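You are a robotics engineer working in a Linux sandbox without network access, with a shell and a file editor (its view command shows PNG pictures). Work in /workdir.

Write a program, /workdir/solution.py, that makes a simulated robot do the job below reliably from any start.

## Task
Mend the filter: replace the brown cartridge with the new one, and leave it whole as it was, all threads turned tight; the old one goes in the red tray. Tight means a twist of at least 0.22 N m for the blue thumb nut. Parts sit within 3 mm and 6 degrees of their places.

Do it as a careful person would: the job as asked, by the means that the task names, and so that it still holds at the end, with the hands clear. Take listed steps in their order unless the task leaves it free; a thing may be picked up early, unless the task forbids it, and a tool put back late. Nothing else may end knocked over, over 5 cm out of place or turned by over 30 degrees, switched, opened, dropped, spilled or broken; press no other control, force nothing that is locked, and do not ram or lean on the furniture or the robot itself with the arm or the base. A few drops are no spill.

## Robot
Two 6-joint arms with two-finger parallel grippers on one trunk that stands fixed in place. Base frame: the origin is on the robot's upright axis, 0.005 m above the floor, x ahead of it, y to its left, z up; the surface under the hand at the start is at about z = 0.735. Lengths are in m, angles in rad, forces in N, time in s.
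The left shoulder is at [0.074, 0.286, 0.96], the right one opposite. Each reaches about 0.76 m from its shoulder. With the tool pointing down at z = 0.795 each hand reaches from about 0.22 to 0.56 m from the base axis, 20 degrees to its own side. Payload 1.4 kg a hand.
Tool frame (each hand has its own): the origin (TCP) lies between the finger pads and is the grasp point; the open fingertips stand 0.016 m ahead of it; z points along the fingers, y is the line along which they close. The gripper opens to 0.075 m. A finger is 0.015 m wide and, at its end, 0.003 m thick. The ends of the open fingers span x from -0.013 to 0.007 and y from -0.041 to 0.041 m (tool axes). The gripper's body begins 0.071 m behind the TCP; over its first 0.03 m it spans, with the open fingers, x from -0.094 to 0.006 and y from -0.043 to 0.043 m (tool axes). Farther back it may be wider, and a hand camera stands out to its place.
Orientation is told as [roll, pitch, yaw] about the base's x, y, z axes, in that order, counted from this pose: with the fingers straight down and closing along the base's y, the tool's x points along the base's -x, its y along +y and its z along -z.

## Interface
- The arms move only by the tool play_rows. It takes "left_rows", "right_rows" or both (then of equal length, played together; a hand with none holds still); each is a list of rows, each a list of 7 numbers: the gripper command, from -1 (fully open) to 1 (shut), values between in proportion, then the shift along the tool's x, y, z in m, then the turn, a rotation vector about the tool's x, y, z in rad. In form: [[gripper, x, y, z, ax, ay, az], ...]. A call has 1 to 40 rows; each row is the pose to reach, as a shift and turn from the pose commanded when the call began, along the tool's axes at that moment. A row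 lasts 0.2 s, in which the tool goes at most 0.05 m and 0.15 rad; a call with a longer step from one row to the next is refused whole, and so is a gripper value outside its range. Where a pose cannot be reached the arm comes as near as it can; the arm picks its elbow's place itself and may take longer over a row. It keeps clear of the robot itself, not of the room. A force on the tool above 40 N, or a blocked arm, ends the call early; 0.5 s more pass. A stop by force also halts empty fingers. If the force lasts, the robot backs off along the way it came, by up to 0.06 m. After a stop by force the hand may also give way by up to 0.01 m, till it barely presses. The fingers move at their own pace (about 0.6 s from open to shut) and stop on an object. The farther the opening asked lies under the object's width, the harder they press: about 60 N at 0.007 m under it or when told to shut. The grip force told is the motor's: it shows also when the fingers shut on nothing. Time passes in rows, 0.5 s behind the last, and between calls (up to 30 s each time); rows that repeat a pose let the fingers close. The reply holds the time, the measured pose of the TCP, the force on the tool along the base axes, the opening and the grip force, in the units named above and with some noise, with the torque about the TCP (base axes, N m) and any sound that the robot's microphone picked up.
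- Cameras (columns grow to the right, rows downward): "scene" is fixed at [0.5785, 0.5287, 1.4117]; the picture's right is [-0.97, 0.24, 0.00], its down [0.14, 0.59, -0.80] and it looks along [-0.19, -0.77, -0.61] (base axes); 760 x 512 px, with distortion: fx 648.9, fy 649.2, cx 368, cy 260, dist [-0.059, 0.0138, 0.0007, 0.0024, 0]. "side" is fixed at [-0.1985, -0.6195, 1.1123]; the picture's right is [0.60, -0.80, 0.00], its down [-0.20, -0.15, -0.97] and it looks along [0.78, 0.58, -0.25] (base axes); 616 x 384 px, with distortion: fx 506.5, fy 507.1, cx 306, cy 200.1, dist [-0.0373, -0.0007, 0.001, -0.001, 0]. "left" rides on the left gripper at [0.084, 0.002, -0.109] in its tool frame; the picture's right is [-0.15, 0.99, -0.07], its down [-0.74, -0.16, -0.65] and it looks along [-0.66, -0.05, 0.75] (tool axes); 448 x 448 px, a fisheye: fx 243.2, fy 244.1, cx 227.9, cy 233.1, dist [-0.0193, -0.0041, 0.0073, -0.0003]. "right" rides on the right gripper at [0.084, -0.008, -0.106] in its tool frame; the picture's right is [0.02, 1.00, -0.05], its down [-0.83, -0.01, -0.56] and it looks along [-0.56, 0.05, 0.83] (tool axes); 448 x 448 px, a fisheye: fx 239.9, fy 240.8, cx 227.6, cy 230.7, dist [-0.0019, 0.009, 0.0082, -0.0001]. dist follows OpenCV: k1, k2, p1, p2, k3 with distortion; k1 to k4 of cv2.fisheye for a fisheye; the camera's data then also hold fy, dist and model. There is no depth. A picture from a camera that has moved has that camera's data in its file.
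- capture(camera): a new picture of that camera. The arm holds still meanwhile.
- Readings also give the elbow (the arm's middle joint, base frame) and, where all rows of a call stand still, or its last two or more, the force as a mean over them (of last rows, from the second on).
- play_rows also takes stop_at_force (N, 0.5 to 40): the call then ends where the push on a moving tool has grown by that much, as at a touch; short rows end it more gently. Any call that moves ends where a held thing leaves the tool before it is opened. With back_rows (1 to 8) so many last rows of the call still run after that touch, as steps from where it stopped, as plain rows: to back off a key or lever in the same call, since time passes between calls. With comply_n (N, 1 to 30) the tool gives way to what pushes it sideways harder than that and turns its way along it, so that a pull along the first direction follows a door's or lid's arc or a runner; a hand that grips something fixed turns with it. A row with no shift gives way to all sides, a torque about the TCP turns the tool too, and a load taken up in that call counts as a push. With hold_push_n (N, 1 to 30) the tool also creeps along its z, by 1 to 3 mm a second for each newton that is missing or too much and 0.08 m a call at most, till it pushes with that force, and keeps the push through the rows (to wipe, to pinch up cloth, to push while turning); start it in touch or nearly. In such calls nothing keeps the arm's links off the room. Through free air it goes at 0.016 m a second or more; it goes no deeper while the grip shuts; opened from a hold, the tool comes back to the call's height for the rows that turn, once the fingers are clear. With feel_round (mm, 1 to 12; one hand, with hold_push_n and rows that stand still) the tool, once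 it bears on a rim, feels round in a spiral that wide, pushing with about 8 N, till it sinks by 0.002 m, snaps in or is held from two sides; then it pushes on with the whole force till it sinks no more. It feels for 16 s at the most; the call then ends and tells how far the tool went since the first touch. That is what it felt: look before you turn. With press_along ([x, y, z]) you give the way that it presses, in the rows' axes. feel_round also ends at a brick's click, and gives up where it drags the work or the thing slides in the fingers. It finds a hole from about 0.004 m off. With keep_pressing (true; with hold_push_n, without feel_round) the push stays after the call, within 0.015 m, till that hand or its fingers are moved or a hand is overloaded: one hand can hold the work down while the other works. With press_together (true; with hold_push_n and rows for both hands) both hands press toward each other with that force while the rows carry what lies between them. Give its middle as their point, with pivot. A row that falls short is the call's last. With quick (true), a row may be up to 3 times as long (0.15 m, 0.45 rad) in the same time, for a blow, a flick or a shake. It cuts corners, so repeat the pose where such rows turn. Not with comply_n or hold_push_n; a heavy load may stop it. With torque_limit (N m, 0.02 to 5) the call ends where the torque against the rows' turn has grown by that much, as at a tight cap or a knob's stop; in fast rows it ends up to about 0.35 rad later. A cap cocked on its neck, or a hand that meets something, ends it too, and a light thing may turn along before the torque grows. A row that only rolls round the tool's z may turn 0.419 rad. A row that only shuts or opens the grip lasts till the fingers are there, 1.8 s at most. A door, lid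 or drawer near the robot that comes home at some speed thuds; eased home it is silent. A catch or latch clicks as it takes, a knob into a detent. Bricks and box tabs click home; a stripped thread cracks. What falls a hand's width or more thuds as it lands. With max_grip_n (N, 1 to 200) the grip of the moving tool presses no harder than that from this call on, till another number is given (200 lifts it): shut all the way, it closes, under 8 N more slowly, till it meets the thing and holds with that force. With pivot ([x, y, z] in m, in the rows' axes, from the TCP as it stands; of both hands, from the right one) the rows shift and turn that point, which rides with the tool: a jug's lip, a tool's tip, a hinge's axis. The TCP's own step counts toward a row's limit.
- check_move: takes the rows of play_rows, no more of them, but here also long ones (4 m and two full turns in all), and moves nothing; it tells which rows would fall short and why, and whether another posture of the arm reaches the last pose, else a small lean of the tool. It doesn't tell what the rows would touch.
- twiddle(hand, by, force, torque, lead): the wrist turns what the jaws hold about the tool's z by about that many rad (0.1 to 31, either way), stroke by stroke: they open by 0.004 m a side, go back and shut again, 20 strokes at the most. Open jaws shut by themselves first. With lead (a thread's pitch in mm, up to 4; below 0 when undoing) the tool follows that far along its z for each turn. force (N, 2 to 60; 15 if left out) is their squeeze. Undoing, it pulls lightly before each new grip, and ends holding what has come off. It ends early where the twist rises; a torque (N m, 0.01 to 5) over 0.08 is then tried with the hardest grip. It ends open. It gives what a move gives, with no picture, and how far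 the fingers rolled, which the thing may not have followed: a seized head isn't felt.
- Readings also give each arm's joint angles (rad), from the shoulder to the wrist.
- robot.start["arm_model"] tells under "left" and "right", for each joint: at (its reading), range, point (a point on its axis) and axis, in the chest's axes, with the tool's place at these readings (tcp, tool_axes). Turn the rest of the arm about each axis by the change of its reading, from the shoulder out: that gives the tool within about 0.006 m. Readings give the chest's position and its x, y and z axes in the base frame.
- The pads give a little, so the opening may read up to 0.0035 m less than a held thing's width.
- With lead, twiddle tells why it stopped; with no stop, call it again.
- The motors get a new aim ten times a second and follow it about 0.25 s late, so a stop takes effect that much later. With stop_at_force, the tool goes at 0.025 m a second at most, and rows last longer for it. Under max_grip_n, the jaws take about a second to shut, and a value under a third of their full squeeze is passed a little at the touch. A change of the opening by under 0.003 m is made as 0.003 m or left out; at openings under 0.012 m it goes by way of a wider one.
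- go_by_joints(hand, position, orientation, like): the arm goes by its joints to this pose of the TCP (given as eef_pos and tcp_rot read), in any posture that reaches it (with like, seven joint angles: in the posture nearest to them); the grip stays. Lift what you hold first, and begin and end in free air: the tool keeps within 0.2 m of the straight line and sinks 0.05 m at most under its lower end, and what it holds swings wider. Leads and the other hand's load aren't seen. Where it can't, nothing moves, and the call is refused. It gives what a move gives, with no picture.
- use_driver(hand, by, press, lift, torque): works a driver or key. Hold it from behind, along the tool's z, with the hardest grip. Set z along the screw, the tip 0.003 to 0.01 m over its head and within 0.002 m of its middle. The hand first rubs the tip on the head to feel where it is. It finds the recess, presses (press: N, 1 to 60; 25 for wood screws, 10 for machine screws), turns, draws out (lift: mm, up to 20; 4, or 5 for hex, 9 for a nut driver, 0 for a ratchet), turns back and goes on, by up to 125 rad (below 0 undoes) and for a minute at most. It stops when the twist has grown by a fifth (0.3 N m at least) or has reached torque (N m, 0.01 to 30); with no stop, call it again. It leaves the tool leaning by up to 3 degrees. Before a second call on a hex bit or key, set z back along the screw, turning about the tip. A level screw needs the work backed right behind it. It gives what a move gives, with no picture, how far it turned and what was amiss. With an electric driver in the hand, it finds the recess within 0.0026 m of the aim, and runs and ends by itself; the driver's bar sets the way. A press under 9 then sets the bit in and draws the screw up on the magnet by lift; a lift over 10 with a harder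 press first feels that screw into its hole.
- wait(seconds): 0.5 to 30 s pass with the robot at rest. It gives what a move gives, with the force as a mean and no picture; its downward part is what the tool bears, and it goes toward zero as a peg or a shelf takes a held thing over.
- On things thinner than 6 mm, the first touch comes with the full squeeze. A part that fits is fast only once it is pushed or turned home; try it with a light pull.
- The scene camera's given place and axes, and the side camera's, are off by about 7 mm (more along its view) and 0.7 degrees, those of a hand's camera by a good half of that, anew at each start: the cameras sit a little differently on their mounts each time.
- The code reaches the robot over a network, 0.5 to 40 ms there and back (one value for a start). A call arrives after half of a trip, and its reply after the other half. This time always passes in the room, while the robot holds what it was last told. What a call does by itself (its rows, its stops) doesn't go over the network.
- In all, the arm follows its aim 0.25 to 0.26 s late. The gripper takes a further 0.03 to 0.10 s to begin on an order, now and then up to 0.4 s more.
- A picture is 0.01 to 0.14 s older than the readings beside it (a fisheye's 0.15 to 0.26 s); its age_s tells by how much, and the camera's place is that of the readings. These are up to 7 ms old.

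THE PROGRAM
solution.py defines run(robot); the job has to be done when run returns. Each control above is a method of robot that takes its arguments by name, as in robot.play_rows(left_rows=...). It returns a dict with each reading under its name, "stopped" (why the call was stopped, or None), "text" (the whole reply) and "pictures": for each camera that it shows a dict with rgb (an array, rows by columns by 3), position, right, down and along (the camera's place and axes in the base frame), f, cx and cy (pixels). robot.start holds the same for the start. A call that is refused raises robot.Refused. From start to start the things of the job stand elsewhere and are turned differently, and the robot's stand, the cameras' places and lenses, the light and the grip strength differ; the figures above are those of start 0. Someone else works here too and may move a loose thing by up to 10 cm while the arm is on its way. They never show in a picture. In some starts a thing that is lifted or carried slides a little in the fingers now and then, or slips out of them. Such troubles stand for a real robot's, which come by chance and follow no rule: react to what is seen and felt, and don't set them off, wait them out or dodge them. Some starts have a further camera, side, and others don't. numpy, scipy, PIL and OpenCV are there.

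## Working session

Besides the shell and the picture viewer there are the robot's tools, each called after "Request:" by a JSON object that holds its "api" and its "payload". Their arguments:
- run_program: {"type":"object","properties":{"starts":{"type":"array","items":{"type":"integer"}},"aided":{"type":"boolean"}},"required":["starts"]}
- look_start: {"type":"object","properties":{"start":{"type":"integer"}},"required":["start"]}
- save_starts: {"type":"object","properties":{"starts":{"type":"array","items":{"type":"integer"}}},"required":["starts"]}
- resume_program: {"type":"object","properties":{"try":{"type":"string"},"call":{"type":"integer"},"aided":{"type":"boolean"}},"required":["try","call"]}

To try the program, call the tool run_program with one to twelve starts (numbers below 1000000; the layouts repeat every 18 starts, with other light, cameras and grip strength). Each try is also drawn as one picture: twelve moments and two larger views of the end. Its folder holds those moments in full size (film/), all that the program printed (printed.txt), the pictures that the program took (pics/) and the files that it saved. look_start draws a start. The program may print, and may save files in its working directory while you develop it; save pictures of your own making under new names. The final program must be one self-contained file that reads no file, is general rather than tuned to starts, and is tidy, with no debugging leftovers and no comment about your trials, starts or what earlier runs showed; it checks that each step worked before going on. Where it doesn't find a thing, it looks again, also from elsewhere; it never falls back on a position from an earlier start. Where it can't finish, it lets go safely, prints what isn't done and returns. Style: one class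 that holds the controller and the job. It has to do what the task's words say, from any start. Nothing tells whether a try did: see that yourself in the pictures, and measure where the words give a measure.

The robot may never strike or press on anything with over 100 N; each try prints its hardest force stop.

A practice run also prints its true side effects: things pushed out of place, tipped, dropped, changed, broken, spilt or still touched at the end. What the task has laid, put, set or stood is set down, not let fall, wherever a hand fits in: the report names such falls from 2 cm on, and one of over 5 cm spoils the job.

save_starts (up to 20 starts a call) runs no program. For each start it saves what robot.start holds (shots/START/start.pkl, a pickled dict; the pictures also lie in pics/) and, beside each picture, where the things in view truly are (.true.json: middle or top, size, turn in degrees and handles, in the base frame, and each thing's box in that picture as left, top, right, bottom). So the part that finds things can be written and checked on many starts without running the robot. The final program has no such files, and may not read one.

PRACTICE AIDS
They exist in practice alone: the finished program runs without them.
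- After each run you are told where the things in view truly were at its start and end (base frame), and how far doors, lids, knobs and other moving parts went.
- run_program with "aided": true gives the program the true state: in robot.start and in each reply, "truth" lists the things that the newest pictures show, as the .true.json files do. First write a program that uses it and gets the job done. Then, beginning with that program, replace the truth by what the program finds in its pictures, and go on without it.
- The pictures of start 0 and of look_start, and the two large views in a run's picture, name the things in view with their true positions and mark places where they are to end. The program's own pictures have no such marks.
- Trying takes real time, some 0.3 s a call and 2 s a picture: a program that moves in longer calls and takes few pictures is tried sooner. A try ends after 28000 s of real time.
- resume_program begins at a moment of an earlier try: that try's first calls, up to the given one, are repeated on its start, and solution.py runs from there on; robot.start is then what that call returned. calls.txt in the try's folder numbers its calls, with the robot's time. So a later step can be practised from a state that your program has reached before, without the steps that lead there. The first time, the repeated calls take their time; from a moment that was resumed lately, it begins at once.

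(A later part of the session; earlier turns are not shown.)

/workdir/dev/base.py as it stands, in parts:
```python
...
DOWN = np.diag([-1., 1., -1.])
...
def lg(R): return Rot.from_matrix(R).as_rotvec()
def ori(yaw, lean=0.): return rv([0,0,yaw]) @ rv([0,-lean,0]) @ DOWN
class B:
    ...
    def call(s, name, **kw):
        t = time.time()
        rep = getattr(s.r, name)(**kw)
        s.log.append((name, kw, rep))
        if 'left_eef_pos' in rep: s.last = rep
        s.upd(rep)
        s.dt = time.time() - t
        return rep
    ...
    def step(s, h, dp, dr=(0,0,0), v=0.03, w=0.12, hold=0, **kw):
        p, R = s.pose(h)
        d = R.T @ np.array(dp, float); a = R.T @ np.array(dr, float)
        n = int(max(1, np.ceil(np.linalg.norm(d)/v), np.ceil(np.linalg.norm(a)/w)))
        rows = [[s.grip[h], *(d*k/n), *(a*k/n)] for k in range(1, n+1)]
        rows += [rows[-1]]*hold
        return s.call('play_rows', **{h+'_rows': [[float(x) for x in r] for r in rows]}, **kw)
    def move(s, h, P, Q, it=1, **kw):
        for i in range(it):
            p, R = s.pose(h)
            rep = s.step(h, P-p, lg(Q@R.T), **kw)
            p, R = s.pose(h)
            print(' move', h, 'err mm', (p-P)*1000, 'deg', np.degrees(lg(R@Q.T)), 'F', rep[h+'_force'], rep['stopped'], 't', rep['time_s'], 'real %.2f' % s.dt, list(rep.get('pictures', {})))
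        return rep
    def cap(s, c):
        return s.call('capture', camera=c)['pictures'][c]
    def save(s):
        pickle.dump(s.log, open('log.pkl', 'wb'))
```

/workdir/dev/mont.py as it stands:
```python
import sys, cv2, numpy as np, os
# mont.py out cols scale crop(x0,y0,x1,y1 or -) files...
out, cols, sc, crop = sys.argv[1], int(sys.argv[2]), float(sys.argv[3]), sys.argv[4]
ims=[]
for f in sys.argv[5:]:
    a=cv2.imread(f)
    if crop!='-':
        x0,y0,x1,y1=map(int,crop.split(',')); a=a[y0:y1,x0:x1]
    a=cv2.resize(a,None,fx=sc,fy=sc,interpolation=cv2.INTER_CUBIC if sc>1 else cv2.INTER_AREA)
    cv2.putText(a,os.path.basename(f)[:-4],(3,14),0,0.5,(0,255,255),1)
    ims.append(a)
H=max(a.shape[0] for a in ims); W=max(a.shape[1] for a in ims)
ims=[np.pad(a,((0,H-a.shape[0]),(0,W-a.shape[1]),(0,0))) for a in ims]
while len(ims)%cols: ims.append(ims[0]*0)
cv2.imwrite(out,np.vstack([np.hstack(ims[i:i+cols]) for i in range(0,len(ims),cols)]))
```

View /workdir/pics/a.png

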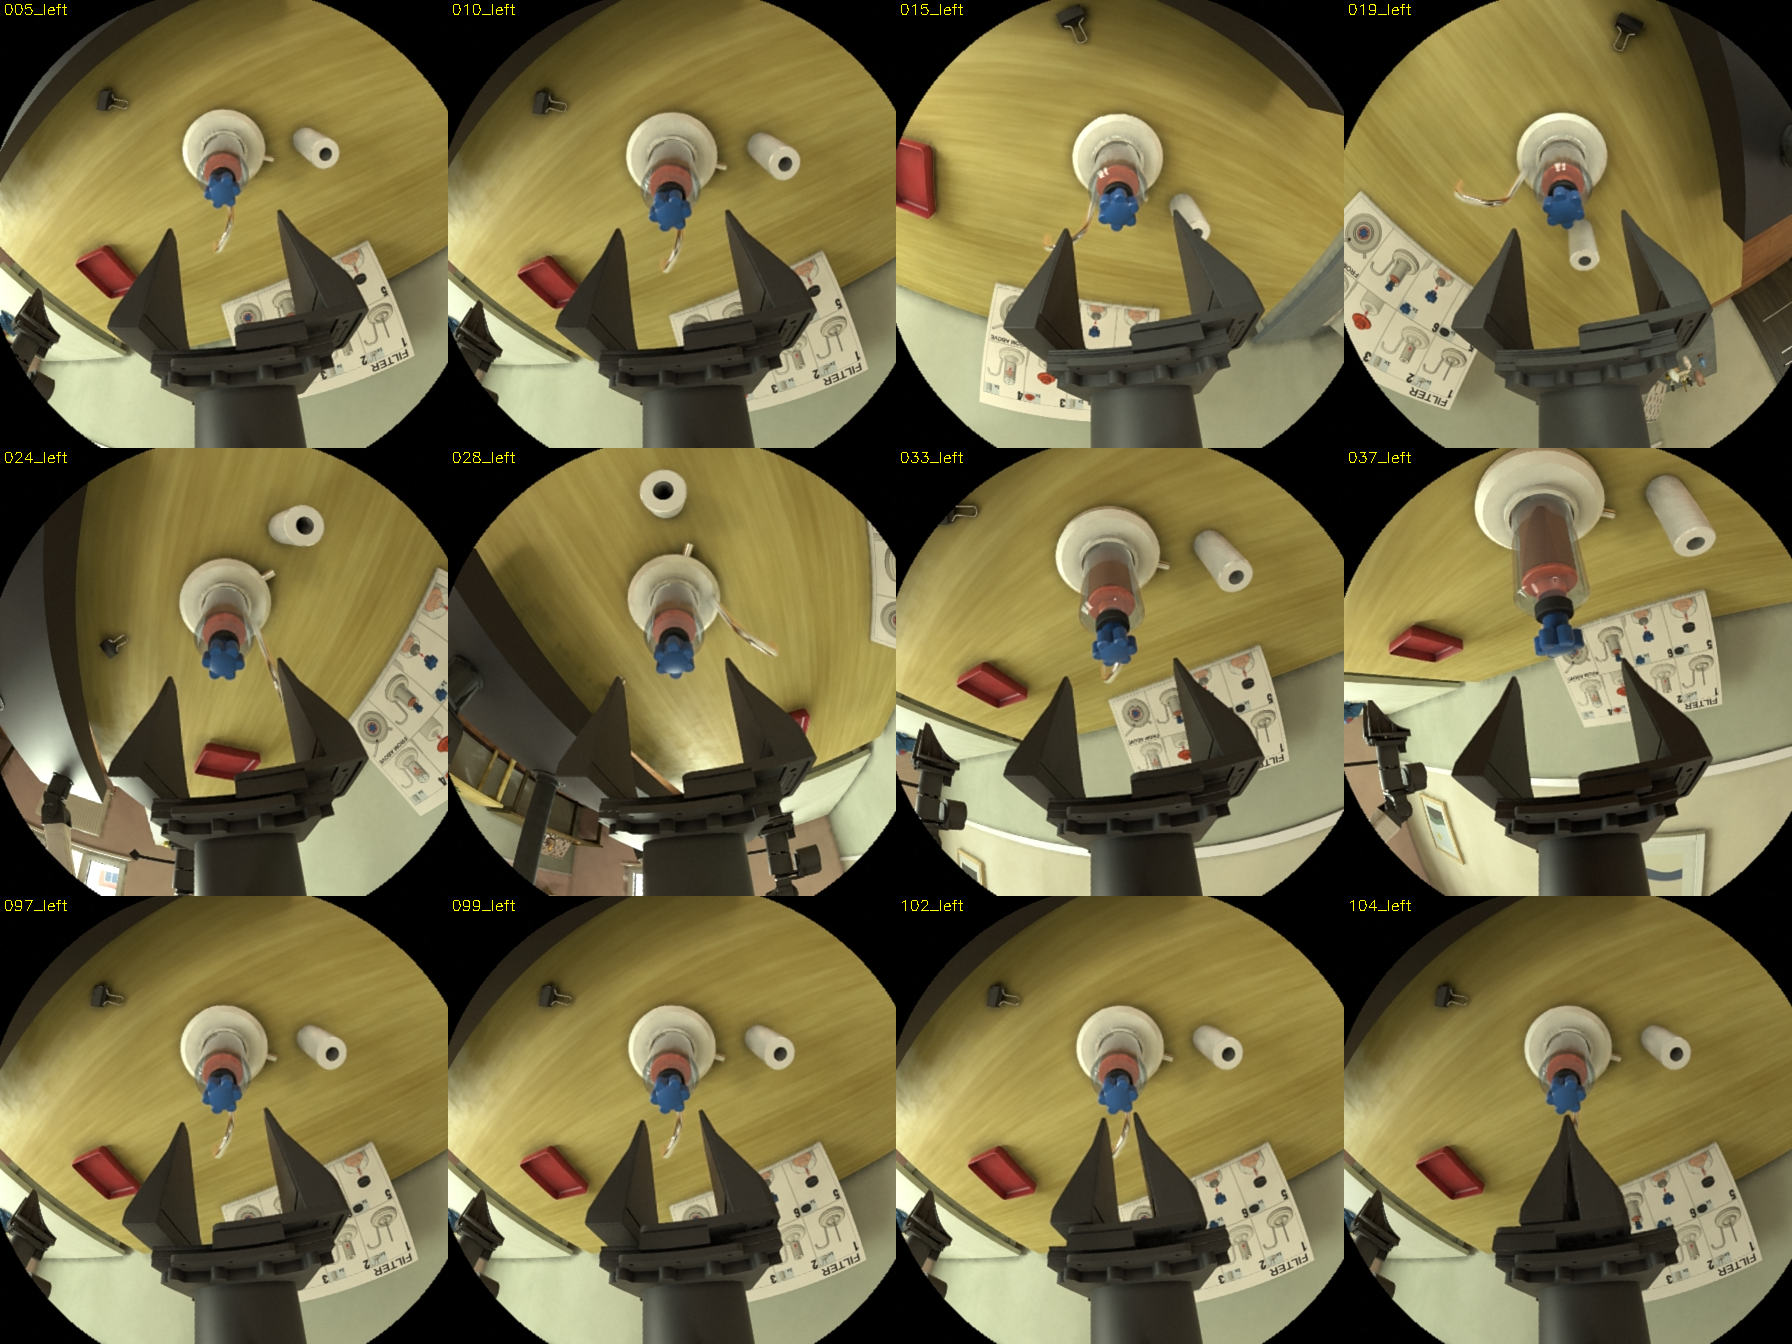

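View /workdir/pics/b.png

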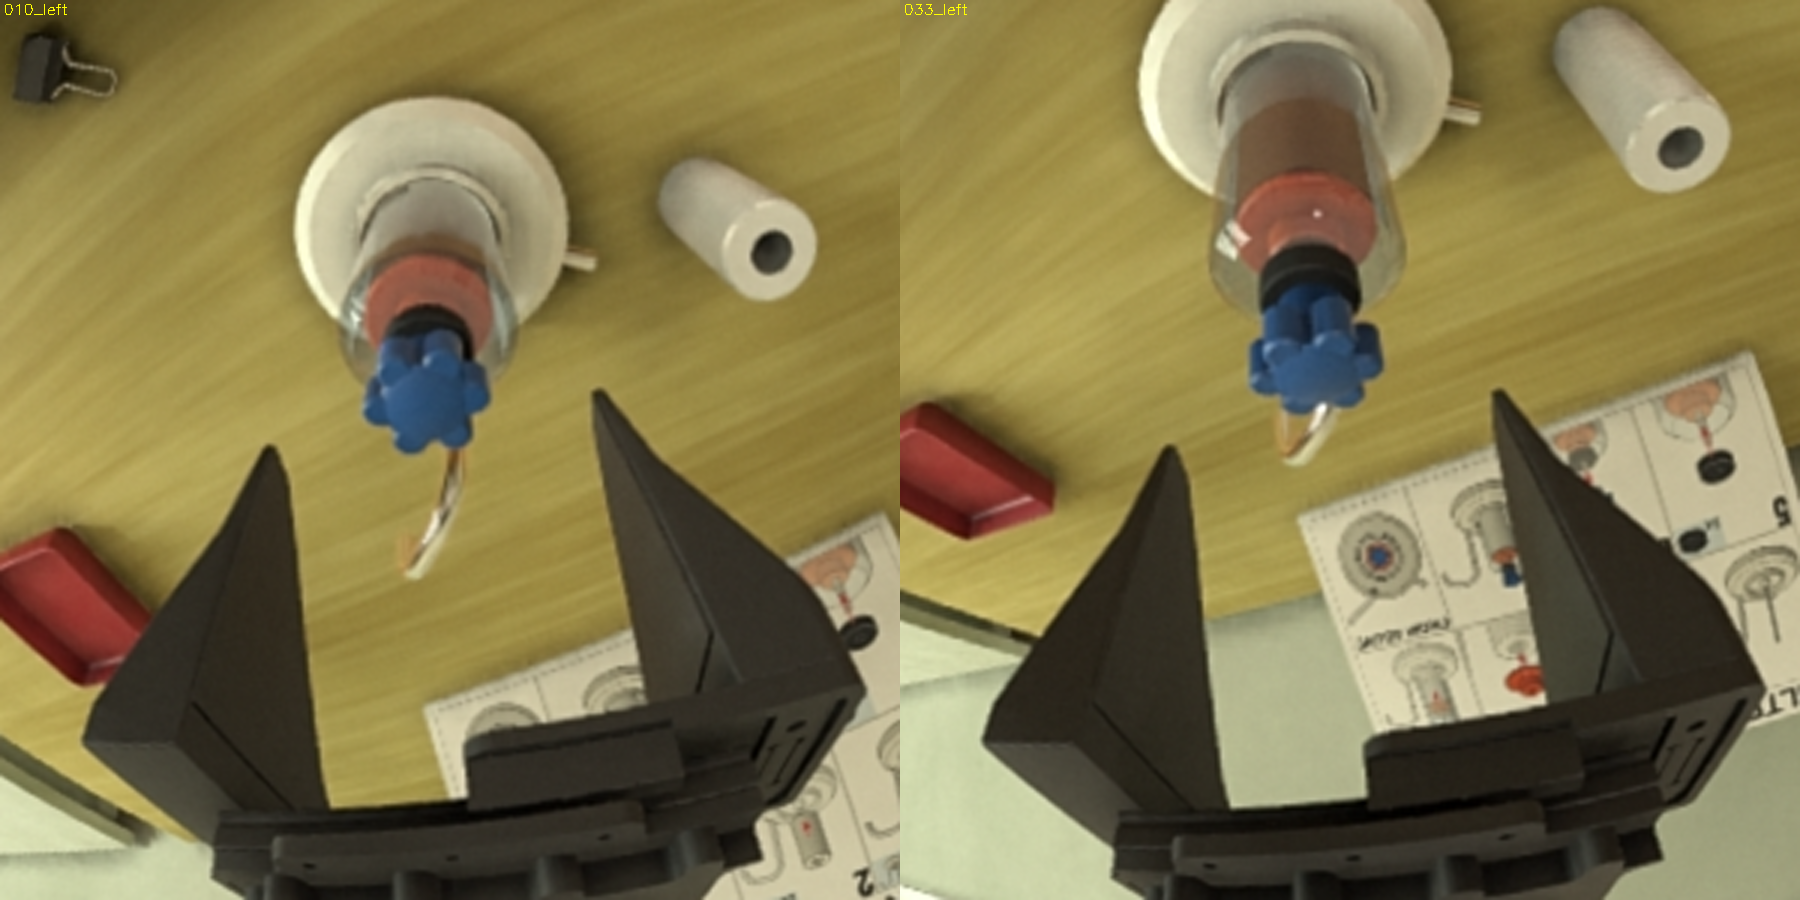

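```bash
cd /workdir && cat > dev/vis.py <<'EOF'
import sys; sys.path.insert(0,'/workdir/dev')
from base import *
from scipy.ndimage import map_coordinates
from scipy.optimize import least_squares
class Cam:
    def __init__(s, p):
        s.d = p; s.rgb = p['rgb']; s.p = np.array(p['position'], float)
        u,_,vt = np.linalg.svd(np.array([p['right'], p['down'], p['along']], float).T); s.R = u@vt
        s.f = np.array([p['f'], p.get('fy', p['f'])]); s.c = np.array([p['cx'], p['cy']]); s.k = np.array(p['dist']); s.fish = p['model']=='fisheye'
    def pc(s, X):
        X = np.asarray(X, float); k = s.k
        if s.fish:
            r = np.hypot(X[...,0], X[...,1])+1e-12; t = np.arctan2(r, X[...,2]); t2 = t*t
            g = t*(1+t2*(k[0]+t2*(k[1]+t2*(k[2]+t2*k[3]))))/r
            return X[...,:2]*g[...,None]*s.f+s.c
        x = X[...,0]/X[...,2]; y = X[...,1]/X[...,2]; r2 = x*x+y*y
        g = 1+r2*(k[0]+r2*(k[1]+r2*k[4]))
        return np.stack([x*g+2*k[2]*x*y+k[3]*(r2+2*x*x), y*g+k[2]*(r2+2*y*y)+2*k[3]*x*y], -1)*s.f+s.c
    def pr(s, X): return s.pc((np.asarray(X)-s.p)@s.R)
    def rayc(s, uv):
        uv = np.asarray(uv, float)
        if s.fish:
            m = (uv-s.c)/s.f; td = np.linalg.norm(m, axis=-1)+1e-12; t = td.copy(); k = s.k
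            for _ in range(8): t2=t*t; t = td/(1+t2*(k[0]+t2*(k[1]+t2*(k[2]+t2*k[3]))))
            return np.concatenate([m*(np.sin(t)/td)[...,None], np.cos(t)[...,None]], -1)
        K = np.array([[s.f[0],0,s.c[0]],[0,s.f[1],s.c[1]],[0,0,1]])
        m = cv2.undistortPoints(uv.reshape(-1,1,2), K, s.k).reshape(uv.shape)
        d = np.concatenate([m, np.ones_like(m[...,:1])], -1); return d/np.linalg.norm(d,axis=-1,keepdims=True)
    def ray(s, uv): return s.rayc(uv)@s.R.T
def circ(c, r, n=90):
    a = np.linspace(0, 2*np.pi, n, endpoint=False)
    return np.asarray(c)+r*np.stack([np.cos(a), np.sin(a), 0*a], -1)
class Draw:
    def __init__(s, rgb, box, sc):
        s.b = box; s.sc = sc
        s.im = cv2.resize(np.ascontiguousarray(rgb[box[1]:box[3], box[0]:box[2], ::-1]), None, fx=sc, fy=sc, interpolation=cv2.INTER_CUBIC)
    def pts(s, uv, col=(0,255,0), r=1):
        for u in np.reshape(uv,(-1,2)):
            q = (u-s.b[:2]+0.5)*s.sc-0.5
            if np.all(np.abs(q)<1e4): cv2.circle(s.im, (int(q[0]*16), int(q[1]*16)), int(r*16), col, -1, cv2.LINE_AA, 4)
def tile(ims, cols, out):
    H=max(a.shape[0] for a in ims); W=max(a.shape[1] for a in ims)
    ims=[np.pad(a,((0,H-a.shape[0]),(0,W-a.shape[1]),(0,0))) for a in ims]
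    while len(ims)%cols: ims.append(ims[0]*0)
    cv2.imwrite(out,np.vstack([np.hstack(ims[i:i+cols]) for i in range(0,len(ims),cols)]))
def shots(path, cam=None):
    out=[]; last=None
    for name,kw,rep in pickle.load(open(path+'/log.pkl','rb')):
        if 'left_eef_pos' in rep: last=rep
        for c,p in rep.get('pictures',{}).items():
            if cam in (None,c): out.append((Cam(p), last, rep.get('truth')))
    return out
def tool(rep,h): return np.array(rep[h+'_eef_pos']), Rot.from_euler('xyz', rep[h+'_tcp_rot']).as_matrix() @ DOWN
EOF
cat > dev/a1.py <<'EOF'
from vis import *
S=shots('runs/003_start1','left'); ims=[]
o=np.array([0.369,0.224,0.738])
for c,rep,_ in S:
    p,R=tool(rep,'left')
    print(R.T@(c.p-p), np.degrees(lg(R.T@c.R)), c.p)
    d=Draw(c.rgb,(100,40,340,280),2)
    for r,z in [(0.06,0),(0.06,0.018),(0.017,0.17),(0.021,0.111)]: d.pts(c.pr(circ(o+[0,0,z],r)))
    w=rep['left_gripper_width']/2
    d.pts(c.pr(p+np.array([[0,w,0.016],[0,-w,0.016],[0,0,0],[0,w,0],[0,-w,0]])@R.T),(0,0,255),2)
    ims.append(d.im)
tile(ims[:12],4,'pics/a.png')
EOF
python3 dev/a1.py
```

```text
[ 0.082   0.0111 -0.1065] [-31.5391 -30.6791  96.1618] [0.1781 0.3071 1.123 ]
[ 0.0822  0.0111 -0.106 ] [-31.722  -30.6683  96.1878] [0.2937 0.2545 1.0804]
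[ 0.082   0.0113 -0.1061] [-31.6338 -30.6961  96.1363] [0.2919 0.2549 1.0443]
[ 0.0821  0.0112 -0.106 ] [-31.5855 -30.7443  96.096 ] [0.2931 0.1888 1.0461]
[ 0.0824  0.0116 -0.1058] [-31.5875 -30.7616  96.2269] [0.3329 0.1507 1.0468]
[ 0.0822  0.0114 -0.1061] [-31.7128 -30.6796  96.257 ] [0.3384 0.3011 1.0459]
[ 0.0821  0.0113 -0.106 ] [-31.6678 -30.576   96.248 ] [0.3935 0.3026 1.0463]
[ 0.082   0.0114 -0.106 ] [-31.674  -30.7138  96.2002] [0.2576 0.2632 1.0055]
[ 0.0819  0.0114 -0.1061] [-31.5799 -30.736   96.1957] [0.2421 0.2672 0.9543]
[ 0.082   0.0111 -0.1061] [-31.671  -30.6659  96.1944] [0.2955 0.254  1.061 ]
[ 0.082   0.0111 -0.1061] [-31.6617 -30.6666  96.1897] [0.2955 0.254  1.061 ]
[ 0.082   0.0111 -0.1062] [-31.6523 -30.663   96.1899] [0.2954 0.254  1.0605]
[ 0.0819  0.0113 -0.1062] [-31.6397 -30.6491  96.1911] [0.2954 0.2541 1.0606]
```

View /workdir/pics/a.png

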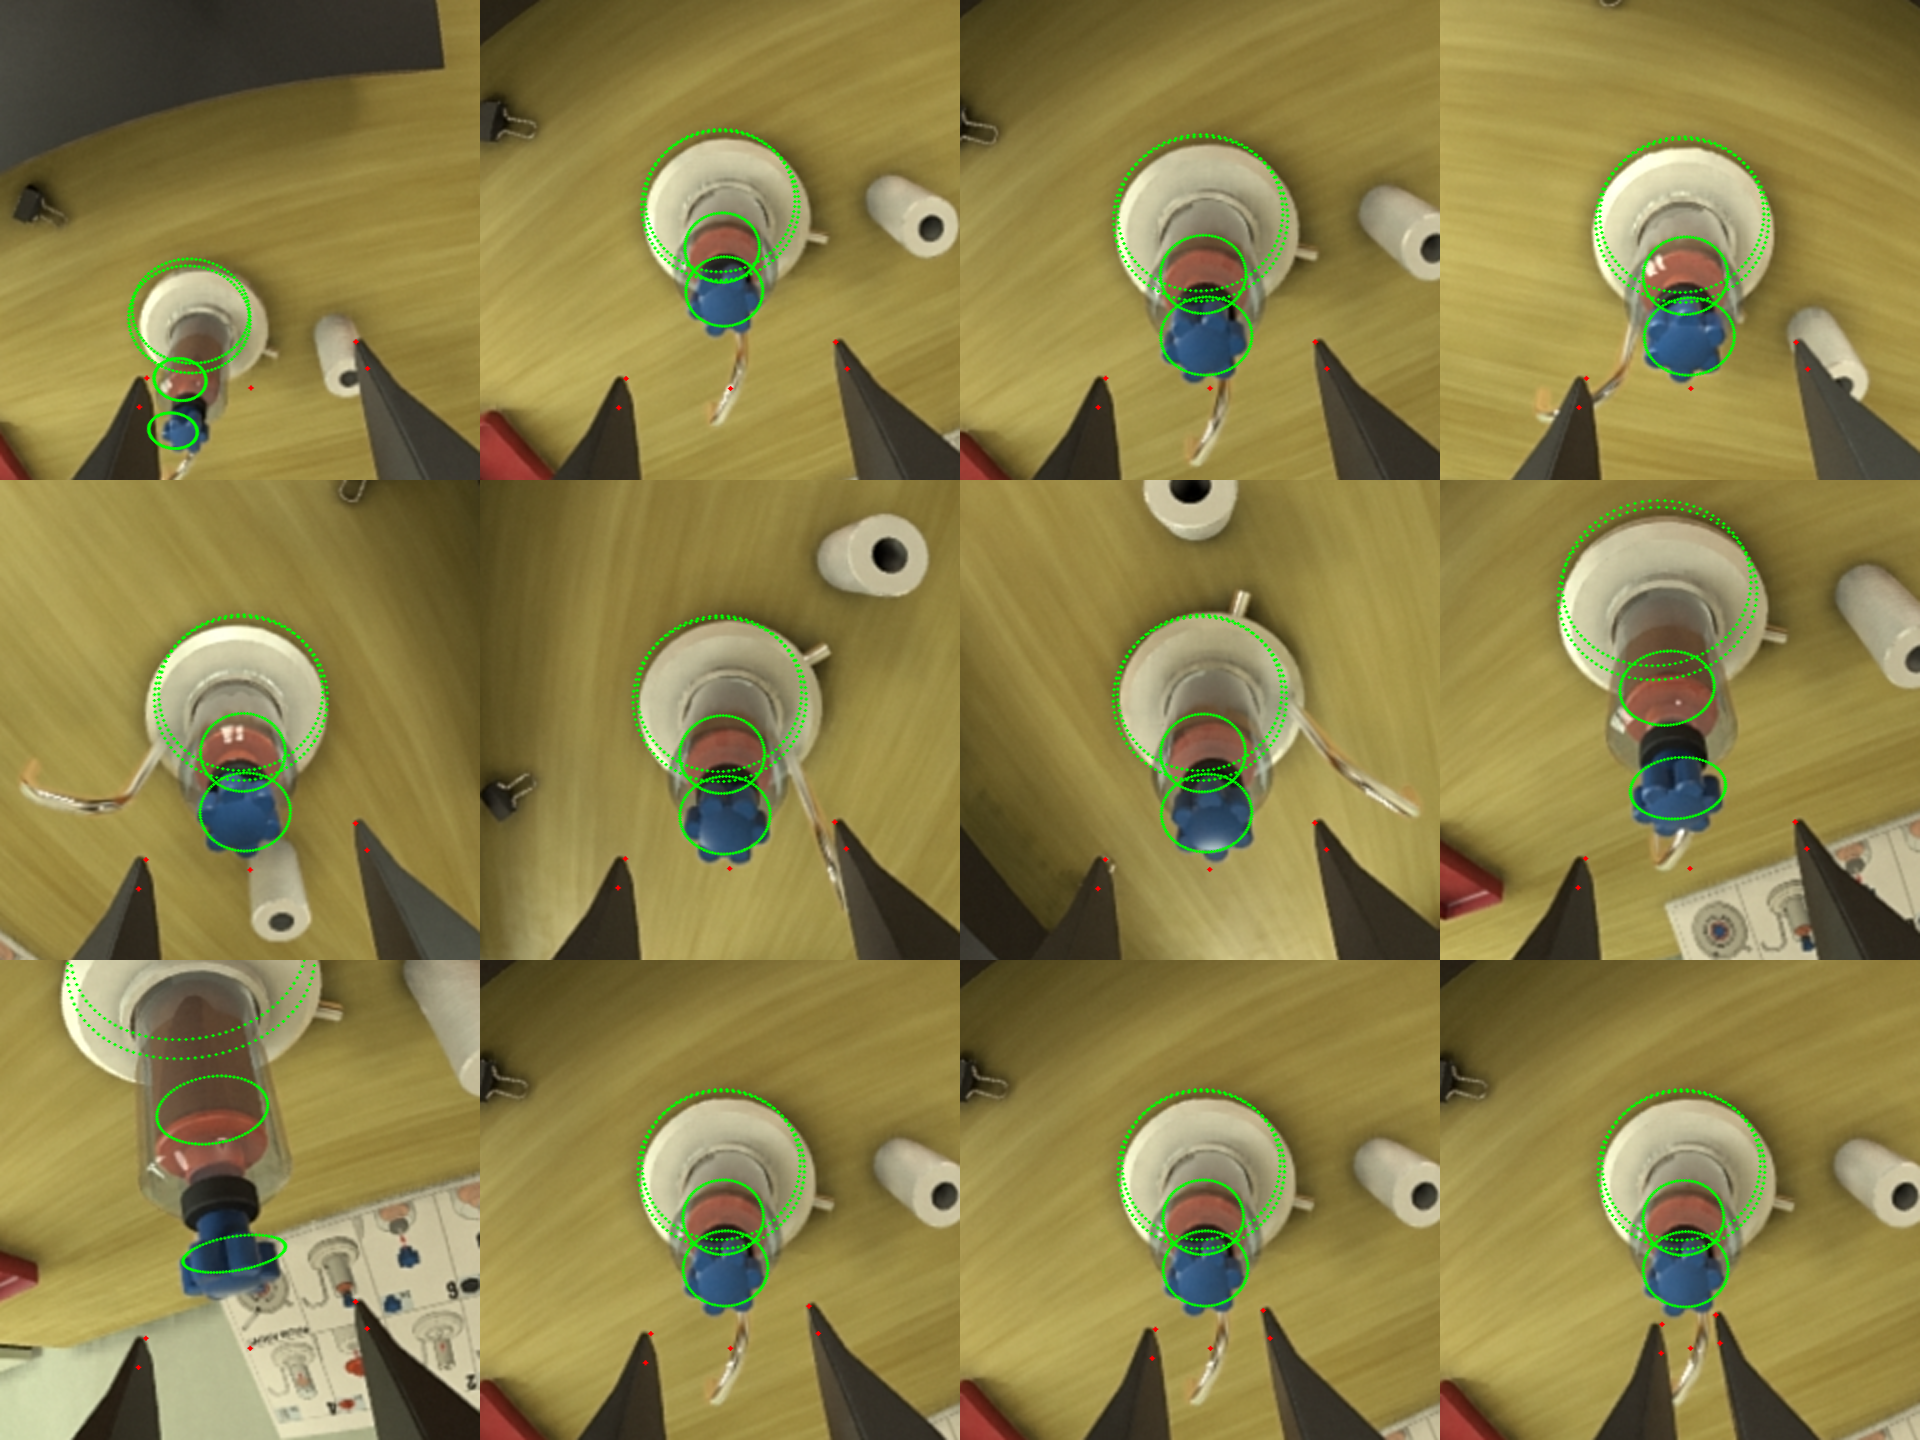

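```bash
cd /workdir && cat >> dev/base.py <<'EOF'
def show(b, *names):
    for n in names:
        for k,t in b.truth.items():
            if n in k: print('   ', k, t['centre'], t['yaw'], t['tilt'], t['foot_top_z'])
def brief(rep, h='left'):
    skip = ('text','truth','pictures','chest position','chest axes')
    o = 'right' if h=='left' else 'left'
    print({k:v for k,v in rep.items() if k not in skip and not k.startswith(o) and 'elbow' not in k})
EOF
cat dev/base.py > solution.py; cat >> solution.py <<'EOF'
def run(robot):
    b = B(robot)
    try:
        n = np.array(b.truth['blue thumb nut']['centre'])
        h = 'left'
        Q = ori(np.radians(14))
        b.move(h, n+[0,0,0.08], Q, it=1)
        b.grip[h] = -0.3
        b.move(h, n+[0,0,0.013], Q, it=2)
        b.cap(h); b.cap('scene')
        b.grip[h] = 1
        brief(b.step(h,(0,0,0),max_grip_n=30))
        b.cap(h); b.cap('scene'); show(b,'nut','base')
        for k in range(6):
            rep = b.call('twiddle', hand=h, by=-8, force=30, lead=-1.5, torque=0.6)
            brief(rep); print(b.dt)
            b.cap(h); show(b,'nut','base','washer')
            if rep[h+'_finger_force']>3: break
    finally:
        b.save()
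EOF
```

```text
(no output)
```

Request:
{"api": "run_program", "payload": {"starts": [1], "aided": true}}

```text
start 1: the program ran to its end; ended at 402 s after 20 calls; force stops 0; side effects: none; picture: runs/004_start1/film.png
truly, at the start (base frame, m): white filter base middle [0.384, 0.216, 0.815], turned -77.0 degrees; new cartridge middle [0.407, 0.353, 0.78], turned -118.0 degrees; orange pressure plate middle [0.369, 0.224, 0.857], turned -77.0 degrees; clear flask middle [0.369, 0.224, 0.818], turned -77.0 degrees; black sealing washer middle [0.369, 0.224, 0.877], turned -77.0 degrees; blue thumb nut middle [0.369, 0.224, 0.895], turned 134.0 degrees; brown cartridge middle [0.369, 0.224, 0.806], turned -77.0 degrees; scrap top [0.502, -0.17, 0.742], turned -93.0 degrees; red tray middle [0.502, -0.17, 0.752], turned -93.0 degrees; binder clip middle [0.21, 0.104, 0.746], turned -48.0 degrees
truly, at the end (base frame, m): white filter base middle [0.384, 0.215, 0.815], turned -77.0 degrees; new cartridge middle [0.407, 0.353, 0.78], turned -118.0 degrees; orange pressure plate middle [0.369, 0.224, 0.857], turned -77.0 degrees; clear flask middle [0.369, 0.223, 0.818], turned -77.0 degrees; black sealing washer middle [0.369, 0.224, 0.877], turned -77.0 degrees; blue thumb nut middle [0.369, 0.223, 0.897], turned -93.0 degrees; brown cartridge middle [0.369, 0.223, 0.806], turned -77.0 degrees; scrap top [0.502, -0.17, 0.742], turned -93.0 degrees; red tray middle [0.502, -0.17, 0.752], turned -93.0 degrees; binder clip middle [0.21, 0.104, 0.746], turned -48.0 degrees; leaflet middle [0.809, 0.257, 0.871], turned -83.0 degrees
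.893]
    black sealing washer [0.369, 0.223, 0.877] -77.0 0 [0.872, 0.882]
{'stopped': None, 'time_s': 188.0, 'left_eef_pos': [0.371, 0.2247, 0.9025], 'left_tcp_rot': [0.016, 0.002, 1.766], 'left_force': [0.5, 0.4, 0.6], 'left_mean force': [-0.24, -0.04, 0.5], 'left_moment': [0.01, 0.02, -0.01], 'left_gripper_width': 0.075, 'left_finger_force': 0.0, 'left_joint angles': [0.103, 0.182, 0.0, 1.939, 1.037, 1.564, 1.868], 'fingers rolled': -1.065, 'strokes': 2}
66.07767415046692
    blue thumb nut [0.369, 0.223, 0.896] -15.0 0 [0.883, 0.909]
    white filter base [0.384, 0.216, 0.815] -77.0 0 [0.738, 0.893]
    black sealing washer [0.369, 0.223, 0.877] -77.0 0 [0.872, 0.882]
{'stopped': None, 'time_s': 262.2, 'left_eef_pos': [0.3698, 0.2263, 0.906], 'left_tcp_rot': [0.016, -0.002, 1.944], 'left_force': [0.2, 0.0, 0.1], 'left_mean force': [0.32, -0.26, 0.62], 'left_moment': [0.01, 0.04, 0.0], 'left_gripper_width': 0.075, 'left_finger_force': 0.1, 'left_joint angles': [0.106, 0.147, 0.0, 1.967, 1.044, 1.564, 2.051], 'fingers rolled': -0.681, 'strokes': 3}
86.8403685092926
    blue thumb nut [0.369, 0.223, 0.896] 23.0 0 [0.883, 0.909]
    white filter base [0.384, 0.216, 0.815] -77.0 0 [0.738, 0.893]
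    black sealing washer [0.369, 0.223, 0.877] -77.0 0 [0.872, 0.882]
{'stopped': None, 'time_s': 332.7, 'left_eef_pos': [0.3717, 0.2289, 0.9088], 'left_tcp_rot': [0.014, 0.007, 1.529], 'left_force': [-0.8, 0.0, -0.6], 'left_mean force': [-0.41, -0.06, 0.43], 'left_moment': [0.02, -0.01, 0.01], 'left_gripper_width': 0.075, 'left_finger_force': 0.1, 'left_joint angles': [0.082, 0.213, 0.0, 1.876, 1.066, 1.564, 1.611], 'fingers rolled': -0.401, 'strokes': 3}
84.5277783870697
    blue thumb nut [0.369, 0.223, 0.896] 41.0 0 [0.883, 0.909]
    white filter base [0.384, 0.216, 0.815] -77.0 0 [0.738, 0.893]
    black sealing washer [0.369, 0.224, 0.877] -77.0 0 [0.872, 0.882]
{'stopped': None, 'time_s': 401.8, 'left_eef_pos': [0.3711, 0.2257, 0.9097], 'left_tcp_rot': [0.017, 0.01, 1.458], 'left_force': [0.0, -0.5, -0.5], 'left_mean force': [-0.2, 0.02, 0.04], 'left_moment': [-0.03, 0.01, -0.02], 'left_gripper_width': 0.075, 'left_finger_force': 0.1, 'left_joint angles': [0.091, 0.225, 0.0, 1.859, 1.075, 1.56, 1.548], 'fingers rolled': -4.276, 'strokes': 3}
101.53363537788391
    blue thumb nut [0.369, 0.223, 0.897] -93.0 0 [0.884, 0.91]
    white filter base [0.384, 0.215, 0.815] -77.0 0 [0.738, 0.893]
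    black sealing washer [0.369, 0.224, 0.877] -77.0 0 [0.872, 0.882]
```

```bash
cd /workdir && R=$(ls -d runs/* | tail -1); cat $R/printed.txt; cat $R/calls.txt | cut -c1-150; python3 dev/mont.py pics/a.png 4 2 110,90,350,330 $R/pics/*_left.png
```

```text
 move left err mm [-2.9  2.5  1.5] deg [ 0.0836  0.1388 -0.1345] F [-2.0, 0.4, 0.4] None t 1.6 real 1.14 []
 move left err mm [ 4.5 -0.4  3.9] deg [-0.2222 -0.7643  0.0924] F [1.0, -0.1, 1.6] None t 2.7 real 0.70 []
 move left err mm [-0.4  0.1 -0.8] deg [ 0.0835  0.1389 -0.0199] F [-0.9, 0.4, -0.1] None t 3.4 real 0.45 []
{'stopped': None, 'time_s': 5.0, 'left_eef_pos': [0.3688, 0.222, 0.9065], 'left_tcp_rot': [-0.007, 0.004, 0.246], 'left_force': [-0.7, 0.2, 1.0], 'left_mean force': [-0.88, 0.32, 1.22], 'left_moment': [0.02, 0.05, -0.02], 'left_gripper_width': 0.0298, 'left_finger_force': 26.6, 'left_joint angles': [0.185, 0.361, 0.0, 1.691, 1.091, 1.564, 0.433], "left joints allow a turn about the tool's z of": [2.618, -1.571]}
    blue thumb nut [0.369, 0.224, 0.895] 134.0 0 [0.882, 0.908]
    white filter base [0.384, 0.216, 0.815] -77.0 0 [0.738, 0.893]
{'stopped': None, 'time_s': 65.4, 'left_eef_pos': [0.3733, 0.2241, 0.9088], 'left_tcp_rot': [0.002, 0.002, 1.824], 'left_force': [1.0, 0.6, 0.6], 'left_mean force': [0.8, 0.26, 0.82], 'left_moment': [-0.04, 0.03, -0.01], 'left_gripper_width': 0.075, 'left_finger_force': 0.0, 'left_joint angles': [0.108, 0.162, 0.0, 1.936, 1.044, 1.569, 1.932], 'fingers rolled': -1.745, 'strokes': 3}
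73.62179851531982
    blue thumb nut [0.369, 0.223, 0.896] -131.0 0 [0.883, 0.909]
    white filter base [0.384, 0.216, 0.815] -77.0 0 [0.738, 0.893]
    black sealing washer [0.369, 0.223, 0.877] -77.0 0 [0.872, 0.882]
{'stopped': None, 'time_s': 127.3, 'left_eef_pos': [0.3713, 0.2234, 0.9087], 'left_tcp_rot': [0.009, -0.009, 1.845], 'left_force': [1.3, -0.4, 0.9], 'left_mean force': [0.58, -0.15, 0.66], 'left_moment': [-0.01, 0.01, 0.01], 'left_gripper_width': 0.075, 'left_finger_force': 0.1, 'left_joint angles': [0.117, 0.161, 0.0, 1.936, 1.056, 1.576, 1.962], 'fingers rolled': -1.065, 'strokes': 2}
63.090633153915405
    blue thumb nut [0.369, 0.223, 0.896] -73.0 0 [0.883, 0.909]
    white filter base [0.384, 0.216, 0.815] -77.0 0 [0.738, 0.893]
    black sealing washer [0.369, 0.223, 0.877] -77.0 0 [0.872, 0.882]
{'stopped': None, 'time_s': 188.0, 'left_eef_pos': [0.371, 0.2247, 0.9025], 'left_tcp_rot': [0.016, 0.002, 1.766], 'left_force': [0.5, 0.4, 0.6], 'left_mean force': [-0.24, -0.04, 0.5], 'left_moment': [0.01, 0.02, -0.01], 'left_gripper_width': 0.075, 'left_finger_force': 0.0, 'left_joint angles': [0.103, 0.182, 0.0, 1.939, 1.037, 1.564, 1.868], 'fingers rolled': -1.065, 'strokes': 2}
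66.07767415046692
    blue thumb nut [0.369, 0.223, 0.896] -15.0 0 [0.883, 0.909]
    white filter base [0.384, 0.216, 0.815] -77.0 0 [0.738, 0.893]
    black sealing washer [0.369, 0.223, 0.877] -77.0 0 [0.872, 0.882]
{'stopped': None, 'time_s': 262.2, 'left_eef_pos': [0.3698, 0.2263, 0.906], 'left_tcp_rot': [0.016, -0.002, 1.944], 'left_force': [0.2, 0.0, 0.1], 'left_mean force': [0.32, -0.26, 0.62], 'left_moment': [0.01, 0.04, 0.0], 'left_gripper_width': 0.075, 'left_finger_force': 0.1, 'left_joint angles': [0.106, 0.147, 0.0, 1.967, 1.044, 1.564, 2.051], 'fingers rolled': -0.681, 'strokes': 3}
86.8403685092926
    blue thumb nut [0.369, 0.223, 0.896] 23.0 0 [0.883, 0.909]
    white filter base [0.384, 0.216, 0.815] -77.0 0 [0.738, 0.893]
    black sealing washer [0.369, 0.223, 0.877] -77.0 0 [0.872, 0.882]
{'stopped': None, 'time_s': 332.7, 'left_eef_pos': [0.3717, 0.2289, 0.9088], 'left_tcp_rot': [0.014, 0.007, 1.529], 'left_force': [-0.8, 0.0, -0.6], 'left_mean force': [-0.41, -0.06, 0.43], 'left_moment': [0.02, -0.01, 0.01], 'left_gripper_width': 0.075, 'left_finger_force': 0.1, 'left_joint angles': [0.082, 0.213, 0.0, 1.876, 1.066, 1.564, 1.611], 'fingers rolled': -0.401, 'strokes': 3}
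84.5277783870697
    blue thumb nut [0.369, 0.223, 0.896] 41.0 0 [0.883, 0.909]
    white filter base [0.384, 0.216, 0.815] -77.0 0 [0.738, 0.893]
    black sealing washer [0.369, 0.224, 0.877] -77.0 0 [0.872, 0.882]
{'stopped': None, 'time_s': 401.8, 'left_eef_pos': [0.3711, 0.2257, 0.9097], 'left_tcp_rot': [0.017, 0.01, 1.458], 'left_force': [0.0, -0.5, -0.5], 'left_mean force': [-0.2, 0.02, 0.04], 'left_moment': [-0.03, 0.01, -0.02], 'left_gripper_width': 0.075, 'left_finger_force': 0.1, 'left_joint angles': [0.091, 0.225, 0.0, 1.859, 1.075, 1.56, 1.548], 'fingers rolled': -4.276, 'strokes': 3}
101.53363537788391
    blue thumb nut [0.369, 0.223, 0.897] -93.0 0 [0.884, 0.91]
    white filter base [0.384, 0.215, 0.815] -77.0 0 [0.738, 0.893]
    black sealing washer [0.369, 0.224, 0.877] -77.0 0 [0.872, 0.882]
1 1.6 s play_rows
2 2.7 s play_rows
3 3.4 s play_rows
4 3.5 s capture
5 3.5 s capture
6 5.0 s play_rows
7 5.0 s capture
8 5.1 s capture
9 65.4 s twiddle
10 65.5 s capture
11 127.3 s twiddle
12 127.3 s capture
13 188.0 s twiddle
14 188.0 s capture
15 262.2 s twiddle
16 262.2 s capture
17 332.7 s twiddle
18 332.7 s capture
19 401.8 s twiddle
20 401.8 s capture
```

View /workdir/pics/a.png

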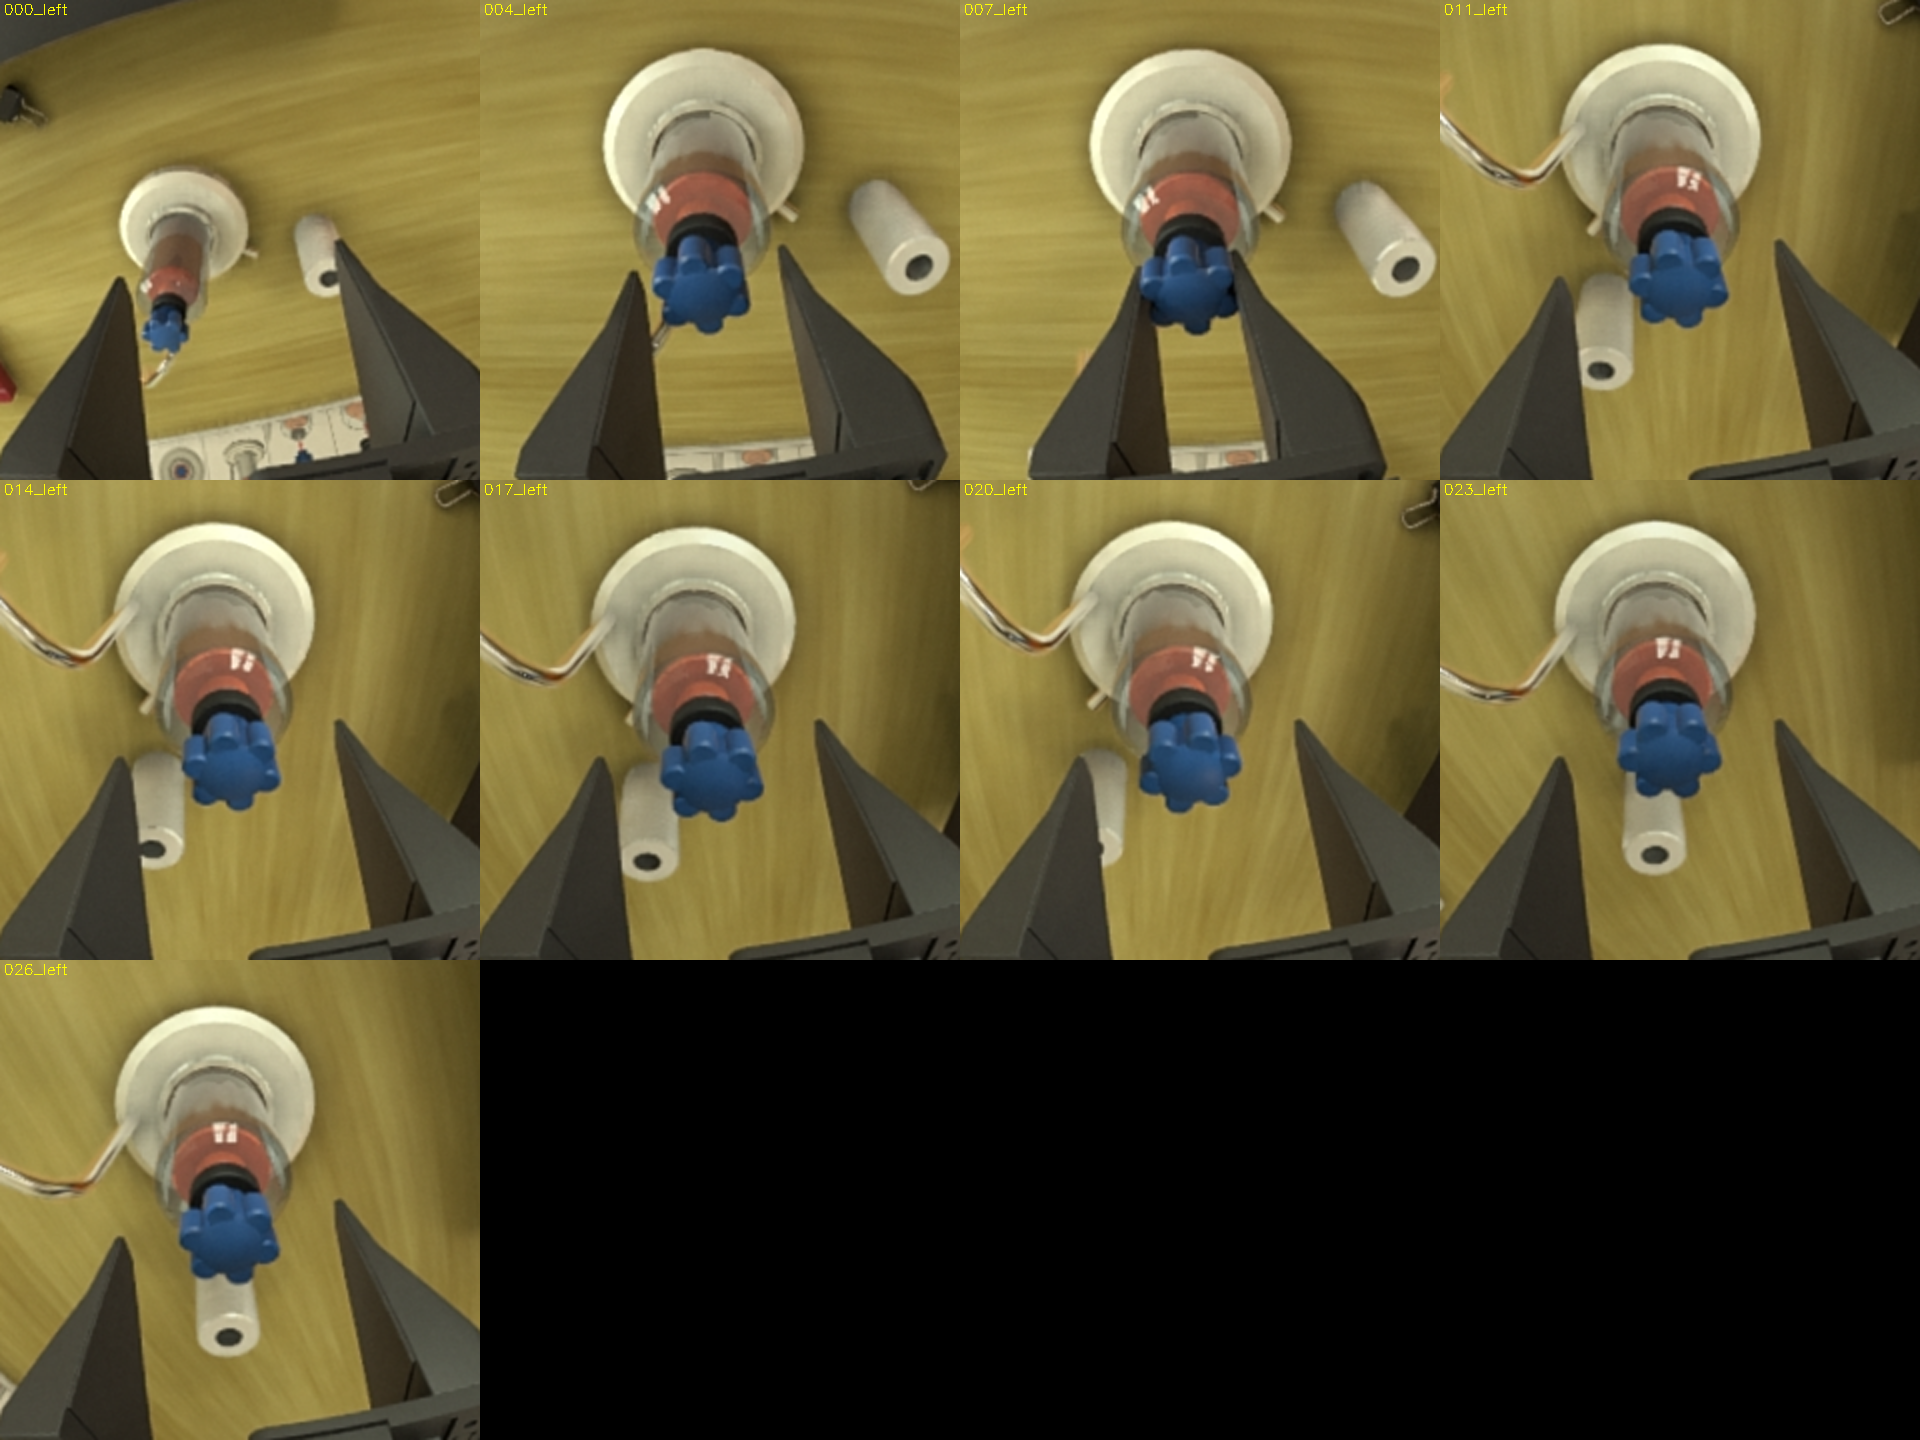

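```bash
cd /workdir; python3 -c "
import pickle
for n,kw,r in pickle.load(open('runs/004_start1/log.pkl','rb')):
    if n=='twiddle': print([l for l in r['text'].split('\n') if not l.startswith(('left_','right_','chest'))])
"
cat dev/base.py > solution.py; cat >> solution.py <<'EOF'
def run(robot):
    b = B(robot)
    try:
        n = np.array(b.truth['blue thumb nut']['centre'])
        h = 'left'
        Q = ori(np.radians(14-120))
        b.move(h, n+[0,0,0.08], Q, it=1)
        b.grip[h] = -0.3
        b.move(h, n+[0,0,0.013], Q, it=2)
        b.cap(h)
        def rows(r, **kw):
            rep = b.call('play_rows', left_rows=[[float(x) for x in q] for q in r], **kw)
            print(rep['time_s'], 'real %.1f'%b.dt, rep['stopped'], rep['left_eef_pos'], rep['left_tcp_rot'], rep['left_force'], rep['left_moment'], rep['left_gripper_width'], rep['left_finger_force'], rep.get('sound'))
            show(b,'nut','base')
            return rep
        for k in range(14):
            print('stroke',k)
            rows([[1,0,0,0,0,0,0]], max_grip_n=30)
            N = 9 if k%2 else 14
            rows([[1,0,0,0,0,0,-np.pi*i/N] for i in range(1,N+1)])
            if k>=4:
                rows([[1,0,0,-0.006,0,0,0]]*2)
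                b.cap(h)
                rows([[1,0,0,0.006,0,0,0]])
            rows([[-0.3,0,0,0,0,0,0]]+[[-0.3,0,0,0,0,0,np.pi*i/8] for i in range(1,9)]+[[-0.3,0,0,-0.0006,0,0,np.pi]])
    finally:
        b.save()
EOF
```

```text
['time_s: 65.4', 'fingers rolled: -1.745', 'strokes: 3']
['time_s: 127.3', 'fingers rolled: -1.065', 'strokes: 2']
['time_s: 188.0', 'fingers rolled: -1.065', 'strokes: 2']
['time_s: 262.2', 'fingers rolled: -0.681', 'strokes: 3']
['time_s: 332.7', 'fingers rolled: -0.401', 'strokes: 3']
['time_s: 401.8', 'fingers rolled: -4.276', 'strokes: 3']
```

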